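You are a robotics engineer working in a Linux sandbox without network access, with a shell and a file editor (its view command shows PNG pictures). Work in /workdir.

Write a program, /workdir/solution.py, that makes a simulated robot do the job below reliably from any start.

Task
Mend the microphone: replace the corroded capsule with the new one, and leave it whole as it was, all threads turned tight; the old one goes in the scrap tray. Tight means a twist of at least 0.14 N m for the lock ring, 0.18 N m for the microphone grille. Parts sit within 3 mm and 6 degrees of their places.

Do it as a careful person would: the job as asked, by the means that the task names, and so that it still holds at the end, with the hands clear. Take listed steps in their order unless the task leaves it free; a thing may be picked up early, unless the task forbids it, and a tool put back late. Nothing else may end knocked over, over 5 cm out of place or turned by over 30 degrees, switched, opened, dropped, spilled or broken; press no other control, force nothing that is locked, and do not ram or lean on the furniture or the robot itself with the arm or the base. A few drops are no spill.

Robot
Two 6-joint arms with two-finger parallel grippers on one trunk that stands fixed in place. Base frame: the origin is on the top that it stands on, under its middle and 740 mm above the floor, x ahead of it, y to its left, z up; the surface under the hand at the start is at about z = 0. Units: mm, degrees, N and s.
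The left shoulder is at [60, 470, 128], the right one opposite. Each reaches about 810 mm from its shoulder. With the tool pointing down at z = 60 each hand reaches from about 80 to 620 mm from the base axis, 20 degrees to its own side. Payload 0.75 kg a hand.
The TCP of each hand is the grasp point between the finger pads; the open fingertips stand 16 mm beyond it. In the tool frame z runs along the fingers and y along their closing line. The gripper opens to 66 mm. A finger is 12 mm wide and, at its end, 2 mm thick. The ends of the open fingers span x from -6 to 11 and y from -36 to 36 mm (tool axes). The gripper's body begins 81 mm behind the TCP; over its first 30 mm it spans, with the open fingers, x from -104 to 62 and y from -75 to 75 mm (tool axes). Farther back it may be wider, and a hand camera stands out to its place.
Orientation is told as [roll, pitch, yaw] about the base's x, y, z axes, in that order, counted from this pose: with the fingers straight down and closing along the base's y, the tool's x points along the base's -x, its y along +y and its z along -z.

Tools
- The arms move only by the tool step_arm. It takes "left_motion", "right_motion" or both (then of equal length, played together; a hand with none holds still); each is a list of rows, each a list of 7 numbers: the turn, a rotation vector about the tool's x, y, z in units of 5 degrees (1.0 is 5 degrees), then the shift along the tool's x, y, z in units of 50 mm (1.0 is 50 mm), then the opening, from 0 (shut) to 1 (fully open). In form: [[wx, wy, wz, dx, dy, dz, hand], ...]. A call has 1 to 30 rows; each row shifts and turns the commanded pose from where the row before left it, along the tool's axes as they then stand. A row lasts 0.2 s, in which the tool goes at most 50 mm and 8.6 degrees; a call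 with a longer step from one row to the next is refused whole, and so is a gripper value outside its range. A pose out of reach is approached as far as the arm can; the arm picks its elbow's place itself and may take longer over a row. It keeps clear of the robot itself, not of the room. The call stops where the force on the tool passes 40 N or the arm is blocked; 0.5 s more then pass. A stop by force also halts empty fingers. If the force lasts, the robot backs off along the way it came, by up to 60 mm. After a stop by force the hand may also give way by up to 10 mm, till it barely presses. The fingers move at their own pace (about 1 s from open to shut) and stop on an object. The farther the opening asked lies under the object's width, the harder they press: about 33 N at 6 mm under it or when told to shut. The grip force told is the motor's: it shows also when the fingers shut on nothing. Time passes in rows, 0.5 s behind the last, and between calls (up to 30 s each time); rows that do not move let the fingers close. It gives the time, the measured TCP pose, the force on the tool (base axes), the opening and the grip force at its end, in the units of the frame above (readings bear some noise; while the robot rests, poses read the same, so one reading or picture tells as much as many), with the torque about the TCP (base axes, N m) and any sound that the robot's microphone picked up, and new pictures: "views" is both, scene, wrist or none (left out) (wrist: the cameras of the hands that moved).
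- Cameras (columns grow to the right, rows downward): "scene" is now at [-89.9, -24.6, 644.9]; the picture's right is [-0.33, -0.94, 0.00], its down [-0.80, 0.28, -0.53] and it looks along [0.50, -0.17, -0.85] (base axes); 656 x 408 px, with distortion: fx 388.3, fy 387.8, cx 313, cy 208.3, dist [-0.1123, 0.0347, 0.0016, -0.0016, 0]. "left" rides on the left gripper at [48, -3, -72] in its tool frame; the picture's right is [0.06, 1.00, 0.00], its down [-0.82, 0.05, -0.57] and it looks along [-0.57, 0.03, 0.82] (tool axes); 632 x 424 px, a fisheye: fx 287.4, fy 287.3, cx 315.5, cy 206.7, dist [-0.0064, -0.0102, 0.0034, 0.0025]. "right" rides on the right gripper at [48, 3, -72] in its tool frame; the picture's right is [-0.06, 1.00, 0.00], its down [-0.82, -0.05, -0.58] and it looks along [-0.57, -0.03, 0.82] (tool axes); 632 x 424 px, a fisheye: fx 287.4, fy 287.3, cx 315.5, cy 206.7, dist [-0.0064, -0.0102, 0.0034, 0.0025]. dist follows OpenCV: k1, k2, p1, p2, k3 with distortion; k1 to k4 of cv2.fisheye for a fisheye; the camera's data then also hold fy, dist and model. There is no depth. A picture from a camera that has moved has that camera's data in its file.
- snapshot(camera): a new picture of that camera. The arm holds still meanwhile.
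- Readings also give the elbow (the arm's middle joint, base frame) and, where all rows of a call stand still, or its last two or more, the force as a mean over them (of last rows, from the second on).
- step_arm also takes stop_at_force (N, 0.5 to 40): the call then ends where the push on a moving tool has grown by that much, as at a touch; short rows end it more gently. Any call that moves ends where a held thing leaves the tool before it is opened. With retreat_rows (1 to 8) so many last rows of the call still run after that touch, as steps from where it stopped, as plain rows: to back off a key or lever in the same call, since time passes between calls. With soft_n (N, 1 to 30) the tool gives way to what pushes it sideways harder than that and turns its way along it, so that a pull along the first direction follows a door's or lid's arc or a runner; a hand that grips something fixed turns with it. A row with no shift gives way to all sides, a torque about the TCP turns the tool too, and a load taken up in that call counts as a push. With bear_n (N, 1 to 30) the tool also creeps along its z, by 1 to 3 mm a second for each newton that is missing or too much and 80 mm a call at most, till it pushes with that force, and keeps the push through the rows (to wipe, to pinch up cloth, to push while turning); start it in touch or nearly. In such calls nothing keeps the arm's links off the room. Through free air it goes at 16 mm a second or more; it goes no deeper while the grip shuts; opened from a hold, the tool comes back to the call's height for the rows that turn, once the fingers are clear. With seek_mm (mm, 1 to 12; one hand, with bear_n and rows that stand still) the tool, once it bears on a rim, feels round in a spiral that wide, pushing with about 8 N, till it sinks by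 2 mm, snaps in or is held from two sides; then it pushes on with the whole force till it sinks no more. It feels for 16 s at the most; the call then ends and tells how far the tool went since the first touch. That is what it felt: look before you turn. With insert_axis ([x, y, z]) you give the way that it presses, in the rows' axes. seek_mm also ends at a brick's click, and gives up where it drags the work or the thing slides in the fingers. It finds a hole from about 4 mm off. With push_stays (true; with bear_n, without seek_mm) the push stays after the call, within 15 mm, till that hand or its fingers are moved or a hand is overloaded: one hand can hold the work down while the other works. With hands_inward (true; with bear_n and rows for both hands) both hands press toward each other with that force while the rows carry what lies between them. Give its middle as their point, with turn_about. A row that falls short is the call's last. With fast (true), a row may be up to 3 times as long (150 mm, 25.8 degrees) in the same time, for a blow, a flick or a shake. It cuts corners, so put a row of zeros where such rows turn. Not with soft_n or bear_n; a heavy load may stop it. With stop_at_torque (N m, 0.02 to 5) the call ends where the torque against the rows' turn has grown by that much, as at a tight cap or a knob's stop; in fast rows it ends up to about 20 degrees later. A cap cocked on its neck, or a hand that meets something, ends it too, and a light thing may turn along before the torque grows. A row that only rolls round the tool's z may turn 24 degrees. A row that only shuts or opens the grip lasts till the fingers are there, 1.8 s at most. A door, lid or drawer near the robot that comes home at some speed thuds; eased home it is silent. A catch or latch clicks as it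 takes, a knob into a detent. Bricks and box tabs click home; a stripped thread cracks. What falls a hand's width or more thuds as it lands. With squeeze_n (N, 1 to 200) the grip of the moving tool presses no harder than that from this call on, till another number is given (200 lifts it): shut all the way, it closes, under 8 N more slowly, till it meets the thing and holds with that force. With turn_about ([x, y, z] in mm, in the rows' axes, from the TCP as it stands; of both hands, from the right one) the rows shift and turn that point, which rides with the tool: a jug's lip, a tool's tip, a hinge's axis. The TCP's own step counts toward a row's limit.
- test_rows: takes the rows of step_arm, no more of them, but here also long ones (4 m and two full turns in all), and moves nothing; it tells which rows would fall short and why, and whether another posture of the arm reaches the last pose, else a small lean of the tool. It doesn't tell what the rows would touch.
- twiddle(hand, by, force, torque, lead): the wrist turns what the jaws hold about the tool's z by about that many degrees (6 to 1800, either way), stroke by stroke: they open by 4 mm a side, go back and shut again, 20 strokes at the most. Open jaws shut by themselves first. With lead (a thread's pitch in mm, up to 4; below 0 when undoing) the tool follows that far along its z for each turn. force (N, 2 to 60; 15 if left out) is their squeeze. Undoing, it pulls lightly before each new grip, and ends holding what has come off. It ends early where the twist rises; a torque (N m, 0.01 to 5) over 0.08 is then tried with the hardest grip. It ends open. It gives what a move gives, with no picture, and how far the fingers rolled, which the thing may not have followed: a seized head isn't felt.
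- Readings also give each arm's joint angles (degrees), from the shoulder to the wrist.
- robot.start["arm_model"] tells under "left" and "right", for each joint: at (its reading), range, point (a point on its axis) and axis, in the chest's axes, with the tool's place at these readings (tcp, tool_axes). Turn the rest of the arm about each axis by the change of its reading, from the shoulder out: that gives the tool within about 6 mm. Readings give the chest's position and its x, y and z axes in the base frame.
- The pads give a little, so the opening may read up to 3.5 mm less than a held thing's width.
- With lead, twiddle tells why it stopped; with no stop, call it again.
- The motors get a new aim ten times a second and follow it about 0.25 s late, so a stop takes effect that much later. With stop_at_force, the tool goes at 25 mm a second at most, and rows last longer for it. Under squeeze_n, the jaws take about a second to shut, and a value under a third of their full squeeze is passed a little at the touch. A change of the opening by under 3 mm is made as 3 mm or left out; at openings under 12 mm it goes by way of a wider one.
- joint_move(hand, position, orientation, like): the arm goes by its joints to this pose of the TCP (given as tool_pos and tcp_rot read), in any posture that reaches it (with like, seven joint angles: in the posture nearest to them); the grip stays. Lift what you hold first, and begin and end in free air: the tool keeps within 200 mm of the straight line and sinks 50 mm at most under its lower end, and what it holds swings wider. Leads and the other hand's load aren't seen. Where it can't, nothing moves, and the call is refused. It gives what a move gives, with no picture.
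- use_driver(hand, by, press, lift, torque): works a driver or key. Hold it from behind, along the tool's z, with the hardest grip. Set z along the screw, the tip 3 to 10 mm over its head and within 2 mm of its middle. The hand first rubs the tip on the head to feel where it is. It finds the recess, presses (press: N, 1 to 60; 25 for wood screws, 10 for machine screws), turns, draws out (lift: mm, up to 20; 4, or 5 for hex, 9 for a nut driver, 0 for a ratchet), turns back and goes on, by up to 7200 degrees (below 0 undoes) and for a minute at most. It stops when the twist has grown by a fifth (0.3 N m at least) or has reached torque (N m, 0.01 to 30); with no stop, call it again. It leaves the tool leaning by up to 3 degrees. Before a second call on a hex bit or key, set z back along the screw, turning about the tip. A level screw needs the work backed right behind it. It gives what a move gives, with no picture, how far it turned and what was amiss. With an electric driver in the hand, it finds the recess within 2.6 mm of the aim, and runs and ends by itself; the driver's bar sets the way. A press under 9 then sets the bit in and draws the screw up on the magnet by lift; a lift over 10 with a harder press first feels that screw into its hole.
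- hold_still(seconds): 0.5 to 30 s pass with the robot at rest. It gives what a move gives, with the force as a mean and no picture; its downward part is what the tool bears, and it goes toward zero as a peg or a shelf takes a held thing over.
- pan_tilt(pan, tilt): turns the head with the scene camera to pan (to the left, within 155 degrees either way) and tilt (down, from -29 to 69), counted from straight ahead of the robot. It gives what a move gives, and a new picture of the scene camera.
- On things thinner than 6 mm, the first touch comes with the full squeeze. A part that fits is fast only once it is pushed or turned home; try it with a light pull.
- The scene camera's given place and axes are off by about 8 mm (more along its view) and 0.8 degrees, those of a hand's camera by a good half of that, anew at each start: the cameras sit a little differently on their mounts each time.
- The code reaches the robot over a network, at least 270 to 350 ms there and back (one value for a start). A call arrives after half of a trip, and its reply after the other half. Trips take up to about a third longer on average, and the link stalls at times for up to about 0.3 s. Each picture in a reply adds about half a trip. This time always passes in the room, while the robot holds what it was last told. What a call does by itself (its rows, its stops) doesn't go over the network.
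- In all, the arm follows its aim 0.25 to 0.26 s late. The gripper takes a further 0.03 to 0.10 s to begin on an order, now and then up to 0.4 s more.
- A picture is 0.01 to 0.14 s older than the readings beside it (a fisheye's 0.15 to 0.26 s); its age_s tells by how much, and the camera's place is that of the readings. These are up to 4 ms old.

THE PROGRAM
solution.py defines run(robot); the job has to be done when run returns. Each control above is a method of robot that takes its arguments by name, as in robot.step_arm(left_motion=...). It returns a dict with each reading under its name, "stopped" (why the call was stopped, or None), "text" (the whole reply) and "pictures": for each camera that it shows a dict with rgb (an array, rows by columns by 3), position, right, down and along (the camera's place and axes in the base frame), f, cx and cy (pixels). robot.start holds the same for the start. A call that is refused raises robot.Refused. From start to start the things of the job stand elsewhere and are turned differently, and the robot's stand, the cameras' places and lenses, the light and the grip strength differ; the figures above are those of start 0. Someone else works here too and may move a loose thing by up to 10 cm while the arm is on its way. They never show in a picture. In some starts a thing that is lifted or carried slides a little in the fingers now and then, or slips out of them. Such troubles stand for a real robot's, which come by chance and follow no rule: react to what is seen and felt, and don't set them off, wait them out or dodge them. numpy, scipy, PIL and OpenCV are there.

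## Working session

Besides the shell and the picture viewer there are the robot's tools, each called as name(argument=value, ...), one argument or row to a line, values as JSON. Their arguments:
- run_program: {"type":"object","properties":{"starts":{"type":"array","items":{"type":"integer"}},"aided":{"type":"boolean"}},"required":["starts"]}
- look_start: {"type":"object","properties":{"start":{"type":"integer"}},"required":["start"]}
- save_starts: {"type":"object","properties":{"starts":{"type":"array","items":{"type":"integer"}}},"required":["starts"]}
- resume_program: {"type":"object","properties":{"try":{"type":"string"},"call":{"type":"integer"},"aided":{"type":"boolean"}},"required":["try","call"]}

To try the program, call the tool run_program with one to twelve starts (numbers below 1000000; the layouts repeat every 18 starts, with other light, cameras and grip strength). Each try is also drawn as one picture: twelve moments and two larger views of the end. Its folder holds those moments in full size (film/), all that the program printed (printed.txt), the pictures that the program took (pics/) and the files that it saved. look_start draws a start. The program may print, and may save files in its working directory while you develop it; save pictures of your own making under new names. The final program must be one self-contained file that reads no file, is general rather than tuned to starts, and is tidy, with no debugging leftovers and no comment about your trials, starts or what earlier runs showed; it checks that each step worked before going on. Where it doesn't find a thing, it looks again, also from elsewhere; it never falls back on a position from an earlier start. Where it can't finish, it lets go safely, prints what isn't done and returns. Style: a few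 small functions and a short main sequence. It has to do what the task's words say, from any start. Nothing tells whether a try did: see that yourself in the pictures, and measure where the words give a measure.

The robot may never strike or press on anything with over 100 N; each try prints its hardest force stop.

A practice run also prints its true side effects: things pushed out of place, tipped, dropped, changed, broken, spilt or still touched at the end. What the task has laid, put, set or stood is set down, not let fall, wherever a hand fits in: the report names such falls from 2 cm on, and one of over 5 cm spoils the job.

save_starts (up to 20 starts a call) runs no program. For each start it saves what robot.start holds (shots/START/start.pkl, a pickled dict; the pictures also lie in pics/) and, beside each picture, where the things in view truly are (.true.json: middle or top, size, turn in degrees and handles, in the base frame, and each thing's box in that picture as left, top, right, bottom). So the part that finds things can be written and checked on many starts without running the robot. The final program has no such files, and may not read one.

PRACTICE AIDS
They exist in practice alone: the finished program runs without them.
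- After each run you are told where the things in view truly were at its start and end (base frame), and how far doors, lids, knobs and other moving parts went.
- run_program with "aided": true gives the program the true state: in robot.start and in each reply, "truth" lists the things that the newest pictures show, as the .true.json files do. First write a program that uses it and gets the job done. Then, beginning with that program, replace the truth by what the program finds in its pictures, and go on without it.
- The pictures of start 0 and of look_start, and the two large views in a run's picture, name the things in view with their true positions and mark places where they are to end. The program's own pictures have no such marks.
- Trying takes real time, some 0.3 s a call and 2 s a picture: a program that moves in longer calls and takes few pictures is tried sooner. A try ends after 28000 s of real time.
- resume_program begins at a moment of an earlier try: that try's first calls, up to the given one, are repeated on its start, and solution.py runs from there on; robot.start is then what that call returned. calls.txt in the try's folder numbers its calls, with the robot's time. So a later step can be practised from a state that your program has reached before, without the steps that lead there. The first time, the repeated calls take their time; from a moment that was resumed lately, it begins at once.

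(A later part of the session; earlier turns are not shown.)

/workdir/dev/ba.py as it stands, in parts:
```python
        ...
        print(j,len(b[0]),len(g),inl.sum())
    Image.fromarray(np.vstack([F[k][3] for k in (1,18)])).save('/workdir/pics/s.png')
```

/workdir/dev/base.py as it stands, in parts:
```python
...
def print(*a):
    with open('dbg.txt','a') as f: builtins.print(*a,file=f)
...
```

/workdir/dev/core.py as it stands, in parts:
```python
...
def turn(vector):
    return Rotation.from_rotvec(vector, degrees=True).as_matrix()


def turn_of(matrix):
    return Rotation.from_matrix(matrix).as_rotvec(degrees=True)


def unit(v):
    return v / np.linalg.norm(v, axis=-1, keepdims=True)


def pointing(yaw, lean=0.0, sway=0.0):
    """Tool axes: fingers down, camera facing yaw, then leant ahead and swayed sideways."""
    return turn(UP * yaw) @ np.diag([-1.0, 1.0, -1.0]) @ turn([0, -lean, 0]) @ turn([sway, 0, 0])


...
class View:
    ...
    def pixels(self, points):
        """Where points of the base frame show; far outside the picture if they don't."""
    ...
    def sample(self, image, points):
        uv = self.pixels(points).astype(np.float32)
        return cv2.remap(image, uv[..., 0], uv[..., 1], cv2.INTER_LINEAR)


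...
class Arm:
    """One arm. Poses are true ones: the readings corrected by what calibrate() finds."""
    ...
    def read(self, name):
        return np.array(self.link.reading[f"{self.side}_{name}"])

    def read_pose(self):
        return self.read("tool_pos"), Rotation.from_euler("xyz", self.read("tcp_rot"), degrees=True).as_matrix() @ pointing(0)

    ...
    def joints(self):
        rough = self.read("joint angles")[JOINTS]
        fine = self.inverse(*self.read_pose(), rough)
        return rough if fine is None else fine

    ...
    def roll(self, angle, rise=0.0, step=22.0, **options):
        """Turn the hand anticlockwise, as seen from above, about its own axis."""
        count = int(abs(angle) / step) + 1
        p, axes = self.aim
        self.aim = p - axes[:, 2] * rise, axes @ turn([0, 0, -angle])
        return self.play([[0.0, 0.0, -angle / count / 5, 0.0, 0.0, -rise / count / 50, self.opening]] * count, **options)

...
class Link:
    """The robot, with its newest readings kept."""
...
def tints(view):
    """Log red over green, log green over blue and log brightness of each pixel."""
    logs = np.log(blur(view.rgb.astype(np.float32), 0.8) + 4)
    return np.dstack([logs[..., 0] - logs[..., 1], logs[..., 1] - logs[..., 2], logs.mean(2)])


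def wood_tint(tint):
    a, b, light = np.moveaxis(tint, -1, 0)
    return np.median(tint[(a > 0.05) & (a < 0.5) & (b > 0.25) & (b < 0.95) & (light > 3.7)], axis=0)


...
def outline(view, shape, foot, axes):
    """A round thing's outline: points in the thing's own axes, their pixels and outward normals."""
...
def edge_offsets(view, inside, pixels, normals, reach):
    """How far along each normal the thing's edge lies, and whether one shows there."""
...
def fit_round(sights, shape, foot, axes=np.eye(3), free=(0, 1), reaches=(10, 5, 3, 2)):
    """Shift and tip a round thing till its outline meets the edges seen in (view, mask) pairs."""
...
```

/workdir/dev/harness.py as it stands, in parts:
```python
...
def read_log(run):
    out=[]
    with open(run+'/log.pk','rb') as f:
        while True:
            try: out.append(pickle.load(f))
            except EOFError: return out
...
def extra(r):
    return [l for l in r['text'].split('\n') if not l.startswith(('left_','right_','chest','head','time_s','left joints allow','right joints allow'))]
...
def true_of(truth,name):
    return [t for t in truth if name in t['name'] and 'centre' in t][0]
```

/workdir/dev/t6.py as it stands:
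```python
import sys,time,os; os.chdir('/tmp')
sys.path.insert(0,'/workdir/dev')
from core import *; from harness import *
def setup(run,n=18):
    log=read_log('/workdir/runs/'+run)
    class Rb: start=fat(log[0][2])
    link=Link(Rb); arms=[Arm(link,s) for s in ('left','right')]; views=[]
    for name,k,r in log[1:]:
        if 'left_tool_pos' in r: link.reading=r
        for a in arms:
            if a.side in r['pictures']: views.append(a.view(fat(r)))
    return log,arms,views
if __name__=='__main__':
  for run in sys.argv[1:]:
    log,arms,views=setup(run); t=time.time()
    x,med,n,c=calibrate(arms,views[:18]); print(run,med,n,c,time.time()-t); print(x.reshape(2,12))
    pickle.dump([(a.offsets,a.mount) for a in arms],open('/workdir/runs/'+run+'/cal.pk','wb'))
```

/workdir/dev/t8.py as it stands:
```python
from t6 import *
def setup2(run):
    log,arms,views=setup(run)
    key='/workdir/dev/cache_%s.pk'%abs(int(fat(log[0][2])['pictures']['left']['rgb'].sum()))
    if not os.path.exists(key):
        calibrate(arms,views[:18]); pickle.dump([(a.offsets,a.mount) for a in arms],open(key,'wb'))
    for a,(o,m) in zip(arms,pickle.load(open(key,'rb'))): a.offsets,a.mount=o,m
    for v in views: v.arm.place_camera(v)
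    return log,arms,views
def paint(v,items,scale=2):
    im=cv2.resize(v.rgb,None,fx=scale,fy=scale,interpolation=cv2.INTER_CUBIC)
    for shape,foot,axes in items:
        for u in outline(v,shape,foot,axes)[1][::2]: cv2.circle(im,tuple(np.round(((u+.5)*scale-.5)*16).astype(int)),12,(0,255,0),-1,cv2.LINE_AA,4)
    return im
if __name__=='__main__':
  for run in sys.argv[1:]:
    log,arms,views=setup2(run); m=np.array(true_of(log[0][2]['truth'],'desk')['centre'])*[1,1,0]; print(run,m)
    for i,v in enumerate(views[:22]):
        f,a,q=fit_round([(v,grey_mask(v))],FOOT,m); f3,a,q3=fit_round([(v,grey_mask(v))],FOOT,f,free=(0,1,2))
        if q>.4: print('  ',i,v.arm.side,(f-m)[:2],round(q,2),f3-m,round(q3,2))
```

```bash
cd /workdir; for d in $(ls -d runs/019*); do cat $d/dbg.txt | sed -n '/&&&&&/,$p' | cut -c1-330; done
```

```text
&&&&&
[183] bear t=315.1 p=[172.4  13.7 133.2] z=[ 0.2 -0.6] yaw=81 F=[ 0.5 -2.3  8.7] T=[0.24 0.07 0.02] w=37.5 g=18.3  
    T desk microphone [174.0, 16.0, 60.0] [124.0, 124.0, 120.0] yaw -109.0 tilt 0
    T lock ring [174.0, 16.0, 122.0] [38.0, 38.0, 15.0] yaw 75.0 tilt 0
    T corroded capsule [174.0, 16.0, 127.0] [26.0, 26.0, 36.0] yaw -107.0 tilt 0
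[185] turned t=323.2 p=[173.3  13.2 130.7] z=[ 0.2 -0.8] yaw=122 F=[ 0.6 -1.3  9.6] T=[ 0.24 -0.05  0.06] w=36.5 g=15.8  
   foot [172.3  13.7   0. ] 0.59 hand-foot [  1.1  -0.5 130.6]
    T desk microphone [174.0, 16.0, 60.0] [124.0, 124.0, 120.0] yaw -109.0 tilt 0
    T lock ring [174.0, 16.0, 121.0] [38.0, 38.0, 15.0] yaw 111.0 tilt 0
    T corroded capsule [174.0, 16.0, 127.0] [26.0, 26.0, 36.0] yaw -107.0 tilt 0
[196] grip t=339.3 p=[172.6  13.5 129.9] z=[0.1 0.1] yaw=81 F=[ 0.6 -5.8  0.2] T=[ 0.13  0.14 -0.01] w=35.4 g=24.2  
[197] turned t=346.1 p=[172.6  13.9 128.2] z=[ 0.4 -0.5] yaw=122 F=[ 0.  -2.6  4.4] T=[0.07 0.32 0.07] w=34.8 g=24.2  
   foot [172.1  13.8   0. ] 0.59 hand-foot [  0.5   0.1 128.2]
    T desk microphone [174.0, 16.0, 60.0] [124.0, 124.0, 120.0] yaw -109.0 tilt 0
    T lock ring [174.0, 16.0, 120.0] [38.0, 38.0, 15.0] yaw 147.0 tilt 0
    T corroded capsule [174.0, 16.0, 127.0] [26.0, 26.0, 36.0] yaw -107.0 tilt 0
[206] grip t=360.5 p=[172.5  13.7 126.8] z=[0.1 0.3] yaw=80 F=[ 1.  -1.   3.7] T=[ 0.21 -0.05 -0.03] w=34.8 g=23.9  
[207] turned t=367.3 p=[172.4  13.7 125.7] z=[-0.2 -0.2] yaw=121 F=[-0.1  5.   8.2] T=[0.18 0.   0.03] w=34.8 g=23.8  
   foot [171.9  13.4   0. ] 0.59 hand-foot [  0.5   0.3 125.7]
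    T desk microphone [174.0, 16.0, 60.0] [124.0, 124.0, 120.0] yaw -109.0 tilt 0
    T lock ring [174.0, 16.0, 119.0] [38.0, 38.0, 15.0] yaw -172.0 tilt 0
    T corroded capsule [174.0, 16.0, 127.0] [26.0, 26.0, 36.0] yaw -107.0 tilt 0
[217] grip t=382.5 p=[172.4  14.2 126.4] z=[0.1 0.2] yaw=82 F=[ 2.2 -9.4  0.1] T=[0.12 0.12 0.01] w=35.4 g=24.0  
[218] turned t=385.9 p=[173.   13.1 126. ] z=[ 0.3 -1.2] yaw=-35 F=[ 1.  -3.8  2.6] T=[ 0.23 -0.07 -0.27] w=34.8 g=24.2 stopped in row 12 (left hand): the torque grew by the amount asked; the commanded pose is now the measured one ['stopped in row 12 (left hand): the torque grew by the amount asked; the commanded pose is now the
   foot [173.5  14.1   0. ] 0.57 hand-foot [ -0.5  -1.  126. ]
    T desk microphone [174.0, 16.0, 60.0] [124.0, 124.0, 120.0] yaw -109.0 tilt 0
    T lock ring [174.0, 16.0, 119.0] [38.0, 38.0, 15.0] yaw 77.0 tilt 0
    T corroded capsule [174.0, 16.0, 127.0] [26.0, 26.0, 36.0] yaw -107.0 tilt 0
[221] more t=389.3 p=[173.   13.1 125.9] z=[ 0.4 -1.2] yaw=-35 F=[-0.6  1.5  0.4] T=[-0.21  0.06  0.14] w=34.8 g=24.2  
    T desk microphone [174.0, 16.0, 60.0] [124.0, 124.0, 120.0] yaw -109.0 tilt 0
    T lock ring [174.0, 16.0, 119.0] [38.0, 38.0, 15.0] yaw 77.0 tilt 0
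[223] more t=391.5 p=[172.9  13.1 125.9] z=[ 0.3 -1.2] yaw=-38 F=[-0.7 -0.4 -0.2] T=[0.03 0.04 0.25] w=34.8 g=23.9  
    T desk microphone [174.0, 16.0, 60.0] [124.0, 124.0, 120.0] yaw -109.0 tilt 0
    T lock ring [174.0, 16.0, 119.0] [38.0, 38.0, 15.0] yaw 75.0 tilt 0
[225] more t=393.8 p=[172.9  13.  126. ] z=[ 0.4 -1.2] yaw=-39 F=[ 0.5 -1.4 -0.2] T=[0.07 0.06 0.51] w=34.8 g=24.5  
    T desk microphone [174.0, 16.0, 60.0] [124.0, 124.0, 120.0] yaw -109.0 tilt 0
    T lock ring [174.0, 16.0, 119.0] [38.0, 38.0, 15.0] yaw 74.0 tilt 0
[227] more t=396.1 p=[172.8  13.  126. ] z=[ 0.4 -1.2] yaw=-42 F=[ 0.3 -2.6  0.2] T=[0.11 0.05 0.57] w=34.8 g=23.8  
    T desk microphone [174.0, 16.0, 60.0] [124.0, 124.0, 120.0] yaw -110.0 tilt 0
    T lock ring [174.0, 16.0, 119.0] [38.0, 38.0, 15.0] yaw 74.0 tilt 0
```

```bash
cd /workdir; wc -l runs/019_start2/calls.txt; cat > solution.py <<'E'
import sys; sys.path.insert(0,'/workdir/dev')
from ex import *
def run(robot):
    dev=Dev(robot); link=Link(dev); log=read_log('/workdir/runs/019_start2')
    link.reading=fat(log[0][2]); A=Arm(link,'left'); link.reading=robot.start; A.opening=0.0
    def step(d,**k):
        A.roll(d,views='wrist',**k); g=true_of(dev.truth,'ring'); m=true_of(dev.truth,'desk'); r=link.reading
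        dbg(d,'J6',A.joints()[5].round(1),'Tz',A.read('ft_torque')[2],'Fz',A.read('wrist_force')[2],'ring',g['yaw'],g['centre'][2],'mic',m['yaw'],A.read('width'),extra(r) or '')
    for i in range(14): step(2)
    for i in range(10): step(-3)
    for i in range(10): step(-5,bear_n=25)
E
```

```text
227 runs/019_start2/calls.txt
```

resume_program(
  try="019_start2",
  call=227,
  aided=true,
)

```text
start 2: the program ran to its end; ended at 438 s after 34 calls; force stops 0; side effects: mic body is still touched; mic ring is still touched; picture: runs/020_start2/film.png
truly, at the start (base frame, mm): desk microphone middle [176.0, 15.0, 60.0], turned -108.0 degrees; new capsule middle [225.0, 170.0, 29.0], turned -90.0 degrees; microphone grille middle [176.0, 15.0, 134.0], turned -108.0 degrees; scrap tray top [229.0, -184.0, 4.0], turned -71.0 degrees; scrap tray middle [229.0, -184.0, 15.0], turned -71.0 degrees; microphone board middle [285.0, 220.0, 11.0], turned -90.0 degrees; microphone leaflet middle [571.0, -28.0, 133.0], turned -95.0 degrees; blue plug middle [449.0, 296.0, 15.0], turned 49.0 degrees; blue plug middle [487.0, 296.0, 15.0], turned 42.0 degrees; red plug middle [521.0, 296.0, 15.0], turned 42.0 degrees; teal t-shirt middle [522.0, -352.0, 44.0], its own corners (two of the hem, then the upper outer ends) [[428.0, -360.0, 4.0], [532.0, -334.0, 2.0], [441.0, -481.0, 12.0], [453.0, -293.0, 1.0]], the middle of its top edge [632.0, -384.0, 4.0], 12% lying open; red plug middle [559.0, 296.0, 15.0], turned 76.0 degrees; blue patch lead middle [468.0, 393.0, 11.0]
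truly, at the end (base frame, mm): desk microphone middle [181.0, 12.0, 60.0], turned -121.0 degrees; new capsule middle [225.0, 170.0, 29.0], turned -90.0 degrees; foam sock middle [110.0, 291.0, 15.0], turned -106.0 degrees; lock ring middle [181.0, 12.0, 119.0], turned 62.0 degrees; microphone grille middle [71.0, 173.0, 34.0], turned -46.0 degrees; corroded capsule middle [181.0, 13.0, 127.0], turned -120.0 degrees; scrap tray top [229.0, -184.0, 4.0], turned -71.0 degrees; scrap tray middle [229.0, -184.0, 15.0], turned -71.0 degrees; microphone board middle [285.0, 220.0, 11.0], turned -90.0 degrees; teal t-shirt middle [522.0, -352.0, 44.0], its own corners (two of the hem, then the upper outer ends) [[428.0, -360.0, 4.0], [532.0, -334.0, 2.0], [441.0, -481.0, 12.0], [453.0, -293.0, 1.0]], the middle of its top edge [632.0, -384.0, 4.0], 12% lying open; microphone leaflet middle [571.0, -28.0, 133.0], turned -95.0 degrees; blue plug middle [449.0, 296.0, 15.0], turned 49.0 degrees; blue plug middle [487.0, 296.0, 15.0], turned 42.0 degrees
```

```bash
cd /workdir; for d in $(ls -d runs/020*); do cat $d/dbg.txt | cut -c1-230; done
```

```text
2 J6 36.4 Tz 0.27 Fz 0.5 ring 74.0 119.0 mic -110.0 34.8 
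2 J6 36.4 Tz 0.01 Fz 1.5 ring 74.0 119.0 mic -110.0 34.8 
2 J6 36.7 Tz -0.21 Fz 1.0 ring 74.0 119.0 mic -110.0 34.8 
2 J6 38.4 Tz -0.3 Fz -0.1 ring 75.0 119.0 mic -110.0 34.8 
2 J6 40.3 Tz -0.23 Fz -0.3 ring 77.0 119.0 mic -110.0 34.8 
2 J6 42.1 Tz -0.24 Fz 0.0 ring 79.0 119.0 mic -110.0 34.8 
2 J6 44.6 Tz -0.31 Fz -0.4 ring 81.0 119.0 mic -110.0 34.8 
2 J6 46.5 Tz -0.2 Fz 1.8 ring 83.0 119.0 mic -109.0 34.8 
2 J6 48.4 Tz -0.17 Fz 2.4 ring 85.0 119.0 mic -109.0 34.8 
2 J6 50.6 Tz -0.19 Fz 1.2 ring 87.0 119.0 mic -109.0 34.8 
2 J6 52.9 Tz -0.17 Fz 0.0 ring 89.0 119.0 mic -109.0 34.8 
2 J6 55.1 Tz -0.19 Fz 0.8 ring 91.0 119.0 mic -109.0 34.8 
2 J6 57.1 Tz -0.11 Fz 1.9 ring 93.0 119.0 mic -109.0 34.8 
2 J6 59.3 Tz -0.11 Fz 1.5 ring 95.0 119.0 mic -109.0 34.8 
-3 J6 58.2 Tz 0.13 Fz 0.8 ring 94.0 119.0 mic -109.0 34.8 
-3 J6 55.7 Tz 0.17 Fz 0.0 ring 92.0 119.0 mic -109.0 34.8 
-3 J6 52.9 Tz 0.15 Fz 0.6 ring 89.0 119.0 mic -109.0 34.8 
-3 J6 50.0 Tz 0.21 Fz 1.0 ring 86.0 119.0 mic -109.0 34.8 
-3 J6 47.1 Tz 0.25 Fz 0.9 ring 83.0 119.0 mic -109.0 34.8 
-3 J6 44.4 Tz 0.26 Fz 0.3 ring 80.0 119.0 mic -109.0 34.8 
-3 J6 41.5 Tz 0.23 Fz 0.5 ring 77.0 119.0 mic -110.0 34.8 
-3 J6 38.3 Tz 0.28 Fz 0.1 ring 74.0 119.0 mic -110.0 34.8 
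-3 J6 37.0 Tz 0.59 Fz 0.7 ring 73.0 119.0 mic -110.0 34.8 
-3 J6 34.3 Tz 0.58 Fz 1.0 ring 72.0 119.0 mic -111.0 34.8 
-5 J6 28.9 Tz 0.53 Fz 10.5 ring 71.0 119.0 mic -112.0 35.9 
-5 J6 24.4 Tz 0.58 Fz 14.3 ring 71.0 119.0 mic -112.0 36.7 
-5 J6 20.1 Tz 0.69 Fz 18.7 ring 70.0 119.0 mic -113.0 37.0 
-5 J6 14.8 Tz 0.69 Fz 22.9 ring 69.0 119.0 mic -114.0 37.3 
-5 J6 10.0 Tz 0.59 Fz 21.7 ring 67.0 119.0 mic -116.0 37.3 
-5 J6 4.8 Tz 0.8 Fz 26.6 ring 65.0 119.0 mic -118.0 36.7 
-5 J6 0.1 Tz 0.72 Fz 22.5 ring 63.0 119.0 mic -120.0 36.5 
-5 J6 -8.6 Tz 0.07 Fz 23.8 ring 62.0 119.0 mic -121.0 35.9 
-5 J6 -13.5 Tz 0.15 Fz 25.8 ring 62.0 119.0 mic -121.0 35.4 
-5 J6 -17.7 Tz 0.27 Fz 23.9 ring 62.0 119.0 mic -121.0 34.8 
```

```bash
cd /workdir; cat > dev/t11.py <<'E'
from t8 import *
def stat(v,name,P,wood):
    t=tints(v)-wood; P=np.atleast_2d(P).astype(float); s=v.sample(t,P[None])[0]
    print(f'{name:12s}',np.percentile(s[:,0],[5,50,95]).round(2),np.percentile(s[:,1],[5,50,95]).round(2),np.percentile(s[:,2],[5,50,95]).round(2))
def px(v,name,box,wood):
    t=(tints(v)-wood)[box[1]:box[3],box[0]:box[2]].reshape(-1,3)
    print(f'{name:12s}',*[np.percentile(t[:,k],[5,50,95]).round(2) for k in range(3)])
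log,arms,views=setup2('014_start2')
byname={}
k=0
for name,kk,r in log[1:]:
    for a in arms:
        if a.side in r['pictures']: byname[r['pictures'][a.side]['file'].split('/')[-1][:3]]=views[k]; k+=1
if __name__=='__main__':
  print([ (n,wood_tint(tints(v)).round(2).tolist()) for n,v in list(byname.items())[18::5] if v.arm.side=='left'])
  W=np.median([wood_tint(tints(v)) for v in views[:18:2]],0); print(W)
  B=byname
  px(B['282'],'brass',(300,160,330,178),W); px(B['282'],'white',(310,200,324,214),W); px(B['282'],'mat',(350,50,420,120),W); px(B['282'],'matshadow',(290,80,330,115),W); px(B['282'],'holder',(300,132,325,138),W)
  px(B['260'],'brown',(300,162,325,170),W); px(B['260'],'oldtop',(300,190,316,204),W); px(B['260'],'woodshadow',(260,20,340,60),W); px(B['260'],'wood',(190,60,240,140),W); px(B['260'],'finger',(175,200,215,260),W)
  px(B['266'],'foot',(270,40,340,75),W); px(B['266'],'tray',(280,230,340,280),W)
  px(B['146'],'foam',(295,105,328,140),W); px(B['125'],'foam',(275,135,335,235),W); px(B['107'],'grille',(280,100,340,170),W); px(B['215'],'ringtop',(300,98,322,106),W); px(B['213'],'ringtop',(290,146,330,160),W); px(B['213'],'ringside',(290,128,330,138),W)
E
python3 dev/t11.py
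```

```text
[('099', [0.2199999988079071, 0.41999998688697815, 4.949999809265137]), ('128', [0.23000000417232513, 0.4300000071525574, 4.909999847412109]), ('150', [0.23999999463558197, 0.4300000071525574, 4.920000076293945]), ('178', [0.23999999463558197, 0.4399999976158142, 4.800000190734863]), ('199', [0.23999999463558197, 0.4399999976158142, 4.820000171661377]), ('221', [0.23999999463558197, 0.4300000071525574, 4.889999866485596]), ('239', [0.23999999463558197, 0.4399999976158142, 4.889999866485596]), ('254', [0.23000000417232513, 0.4300000071525574, 4.889999866485596]), ('270', [0.23999999463558197, 0.4300000071525574, 4.900000095367432]), ('298', [0.23999999463558197, 0.4399999976158142, 4.829999923706055])]
[0.23 0.42 4.89]
brass        [-0.08  0.02  0.09] [0.53 0.79 0.95] [-1.13 -1.06 -0.6 ]
white        [-0.17 -0.17 -0.16] [-0.28 -0.28 -0.27] [0.15 0.27 0.29]
mat          [-0.43 -0.41 -0.39] [-0.18 -0.17 -0.16] [-0.44 -0.39 -0.3 ]
matshadow    [-0.42 -0.41 -0.4 ] [-0.17 -0.15 -0.14] [-0.56 -0.49 -0.42]
holder       [-0.03 -0.01  0.01] [0.   0.04 0.07] [-0.47 -0.18 -0.05]
brown        [0.23 0.32 0.35] [0.2  0.39 0.46] [-1.4  -1.32 -1.03]
oldtop       [-0.07 -0.06 -0.04] [-0.24 -0.23 -0.22] [-0.82 -0.79 -0.77]
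woodshadow   [0.01 0.03 0.05] [-0.    0.04  0.06] [-0.78 -0.61 -0.43]
wood         [-0.02 -0.01  0.01] [-0.01  0.01  0.03] [0.01 0.08 0.12]
finger       [-0.1  -0.06 -0.  ] [-0.22 -0.18 -0.07] [-2.29 -1.61 -1.47]
foot         [-0.28 -0.25 -0.22] [-0.45 -0.4  -0.37] [-0.45 -0.34 -0.09]
tray         [0.52 0.62 0.84] [-0.31 -0.27 -0.16] [-0.79 -0.44 -0.3 ]
foam         [0.35 0.37 0.41] [0.2  0.24 0.29] [-0.44 -0.25 -0.19]
foam         [0.35 0.37 0.44] [0.2  0.24 0.33] [-0.63 -0.27 -0.22]
grille       [-0.2  -0.18 -0.08] [-0.36 -0.34 -0.2 ] [-0.98 -0.47 -0.21]
ringtop      [-0.22 -0.22 -0.21] [-0.39 -0.38 -0.38] [0.11 0.14 0.16]
ringtop      [-0.22 -0.21 -0.2 ] [-0.38 -0.37 -0.36] [-0.17 -0.04  0.01]
ringside     [-0.43 -0.41 -0.34] [-0.19 -0.13 -0.1 ] [-1.29 -1.17 -0.93]
```

```bash
cd /workdir; cat > dev/t12.py <<'E'
from t6 import *
for run in ['005_start2','005_start4','005_start9','005_start14','010_start7']:
  log=read_log('/workdir/runs/'+run)
  for side in ('left','right'):
    class Rb: start=fat(log[0][2])
    link=Link(Rb); A=Arm(link,side); r0=A.read('tcp_rot'); p0=A.read('tool_pos'); res=[]
    for hyp in (0,1):
        link.reading=Rb.start; p,R=A.read_pose(); R=pointing(0) if hyp else R; E=[]
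        for name,k,r in log[1:40]:
            if 'left_tool_pos' not in r: continue
            link.reading=r
            for row in k.get(side+'_motion',[]): p=p+R@np.array(row[3:6])*50; R=R@turn(np.array(row[:3])*5)
            q,Q=A.read_pose(); E.append(np.r_[q-p,turn_of(Q@R.T)])
        E=np.array(E); res.append(f'{np.median(E,0).round(1)} sd {E[:,:3].std(0).round(1)}')
    print(run,side[0],p0,r0,*res)
E
python3 dev/t12.py
```

```text
005_start2 l [271.3  99.2 278. ] [ 0.8  0.4 -0.3] [-0.1  1.3 -0.6 -0.2  0.1  0.3] sd [1.3 1.9 1.7] [ 0.4  2.   1.6  0.6  0.5 -0. ] sd [1.1 1.6 1.8]
005_start2 r [272.9 -94.7 277.9] [-0.8  0.5  0.2] [-0.1 -0.9  0.   0.2 -0.1 -0.1] sd [1.8 1.5 1.9] [ 0.5 -1.5  1.3 -0.6  0.4  0.2] sd [1.7 1.4 1.9]
005_start4 l [397.1 469.1 296. ] [ 0.1  0.9 -0.1] [-0.2  1.3 -2.2  0.7 -0.5  0.1] sd [1.4 1.7 1.4] [-1.1  1.7  0.3  0.8  0.4  0. ] sd [1.  1.8 1.9]
005_start4 r [ 286.6 -207.5  302. ] [-0.5  0.4  0.3] [-1.1  0.2 -1.6  0.1  0.1 -0.2] sd [1.4 1.6 1.4] [-1.3 -1.2 -0.9 -0.4  0.5  0.1] sd [1.3 1.5 1.6]
005_start9 l [397.  471.  297.7] [0.  0.8 0. ] [ 0.1  1.  -2.6  0.6 -0.3  0.2] sd [1.3 1.5 1.1] [-0.5  1.  -0.3  0.6  0.5  0.2] sd [1.  1.5 1.4]
005_start9 r [ 255.3 -384.5  302.3] [-0.2  0.7 -0.2] [ 0.2 -1.2 -1.1 -0.5 -0.2 -0.2] sd [0.9 1.6 1.1] [ 0.1 -1.3 -1.2 -0.7  0.5 -0.4] sd [0.7 1.5 1.4]
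005_start14 l [272.5  95.6 277.8] [ 0.9  0.4 -0.2] [-1.2  1.1 -0.3 -0.3 -0.   0.2] sd [1.9 1.2 1.5] [-0.8  1.7  2.   0.6  0.4 -0. ] sd [1.7 1.1 1.8]
005_start14 r [ 311.1 -166.7  278.5] [-0.7  0.6  0.2] [-0.5 -0.6 -1.1  0.  -0.2 -0.1] sd [1.3 1.7 1.1] [-0.4 -0.9  0.7 -0.7  0.4  0.1] sd [1.2 1.5 1.3]
010_start7 l [380.8 403.3 278.7] [0.3 0.8 0. ] [ 1.6  0.3 -6.2  1.1 -0.4 -0.1] sd [1.1 1.7 4.9] [ 0.3  0.6 -6.4  1.4  0.4 -0.1] sd [1.1 1.9 5.6]
010_start7 r [ 300.7 -469.4  325. ] [ 0.1  0.7 -0.1] [-1.4 -0.8 -1.5 -0.3 -0.2 -0.2] sd [0.2 0.1 0.5] [-2.  -0.6 -0.4 -0.2  0.5 -0.3] sd [0.2 0.1 0.5]
```

```bash
cd /workdir; cat > dev/t13.py <<'E'
from t11 import *
TINTS = {"wood": (0, 0), "mat": (-0.41, -0.17), "grey": (-0.19, -0.33), "brass": (0.02, 0.7), "orange": (0.37, 0.26), "red": (0.62, -0.27)}
W=np.median([wood_tint(tints(v)) for v in views[:18:2]],0)
def mask(v,name):
    t=tints(v)-W; lab=np.argmin([((t[...,:2]-c)**2).sum(2) for c in TINTS.values()],0)
    if name is None: return None
    if name=='white': return (lab==2)&(t[...,2]>-.6)
    return (lab==list(TINTS).index(name))
def prof(names,tint,shape,start,zfree=False,fix=()):
    V=[byname[n] for n in names]; M=[mask(v,tint) for v in V]; shape=np.array(shape,float); foot=np.array(start,float)
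    foot=fit_round(list(zip(V,M)),shape,foot)[0]
    for it in range(4):
        E=[]
        for v,m in zip(V,M):
            pts,pix,nor=outline(v,shape,foot,np.eye(3)); off,found=edge_offsets(v,m,pix,nor,4 if it<2 else 2)
            k=np.interp(pts[:,2],shape[:,1],np.arange(len(shape))) if len(shape)>1 else np.zeros(len(pts))
            E.append((v,unit(pts[found]*[1,1,0]),k[found],(pix+nor*off[:,None])[found],nor[found]))
        s0=shape.copy()
        def res(x):
            s=s0+x[2:].reshape(-1,2); out=[]
            for v,d,k,seen,n in E:
                r,z=[np.interp(k,np.arange(len(s)),s[:,j]) for j in (0,1)]
                out.append(((v.pixels(foot+np.r_[x[:2],0]+d*r[:,None]+UP*z[:,None])-seen)*n).sum(1))
            return np.r_[np.concatenate(out),x[2:]*.3,[50*x[2+j] for j in fix]]
        f=least_squares(res,np.zeros(2+shape.size),loss='cauchy',f_scale=.5); shape=s0+f.x[2:].reshape(-1,2); foot=foot+np.r_[f.x[:2],0]
    print(tint,foot,shape.round(1).tolist(),np.median(abs(f.fun)).round(2),[len(e[1]) for e in E])
    return [paint(v,[(shape,foot,np.eye(3))],3)[:900,450:1450] for v in V[:2]]
ims=[]
ims+=prof(['282','275'],'white',[(9.7,36)],(224,168,11))
ims+=prof(['282','275'],'brass',[(13,11),(13,14),(11,35)],(224,168,11))
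ims+=prof(['260','262'],'orange',[(13,11),(13,14),(11,35)],(99.5,90,0))
ims+=prof(['125','116'],'orange',[(18,0),(18,24),(14,30)],(174.5,13.5,126))
ims+=prof(['144','146'],'orange',[(18,0),(18,24),(14,30)],(110,290,0))
ims+=prof(['104','107'],'grey',[(24,0),(26,10),(26,45),(24,54),(18,62),(9,67)],(70.5,170,0))
ims+=prof(['213','215'],'white',[(18.5,15)],(289.5,260,8.5))
im=np.vstack([np.hstack([cv2.resize(i,None,fx=.4,fy=.4,interpolation=cv2.INTER_AREA) for i in (ims+ims[:2])[k:k+4]]) for k in (0,4,8,12)])
Image.fromarray(im).save('/workdir/pics/s.png')
E
python3 dev/t13.py
```

```text
white [225.29 168.56  11.  ] [[9.0, 36.8]] 0.18 [120, 120]
brass [225.5  168.44  11.  ] [[12.3, 12.2], [11.2, -13.1], [10.8, 35.3]] 0.38 [36, 39]
orange [100.45  89.38   0.  ] [[13.4, 7.5], [13.4, 7.6], [11.0, 32.1]] 0.26 [88, 74]
orange [174.86  12.72 126.  ] [[18.0, -4.2], [18.3, 18.4], [14.0, 27.1]] 0.17 [118, 120]
orange [110.76 289.42   0.  ] [[18.1, -1.3], [18.1, 19.9], [14.2, 27.9]] 0.11 [120, 120]
grey [ 71.05 171.17   0.  ] [[24.1, 1.4], [26.4, 12.5], [26.3, 34.6], [24.4, 58.2], [20.2, 64.0], [9.0, 67.0]] 0.44 [111, 118]
white [289.86 260.67   8.5 ] [[19.2, 15.4]] 0.39 [110, 120]
```

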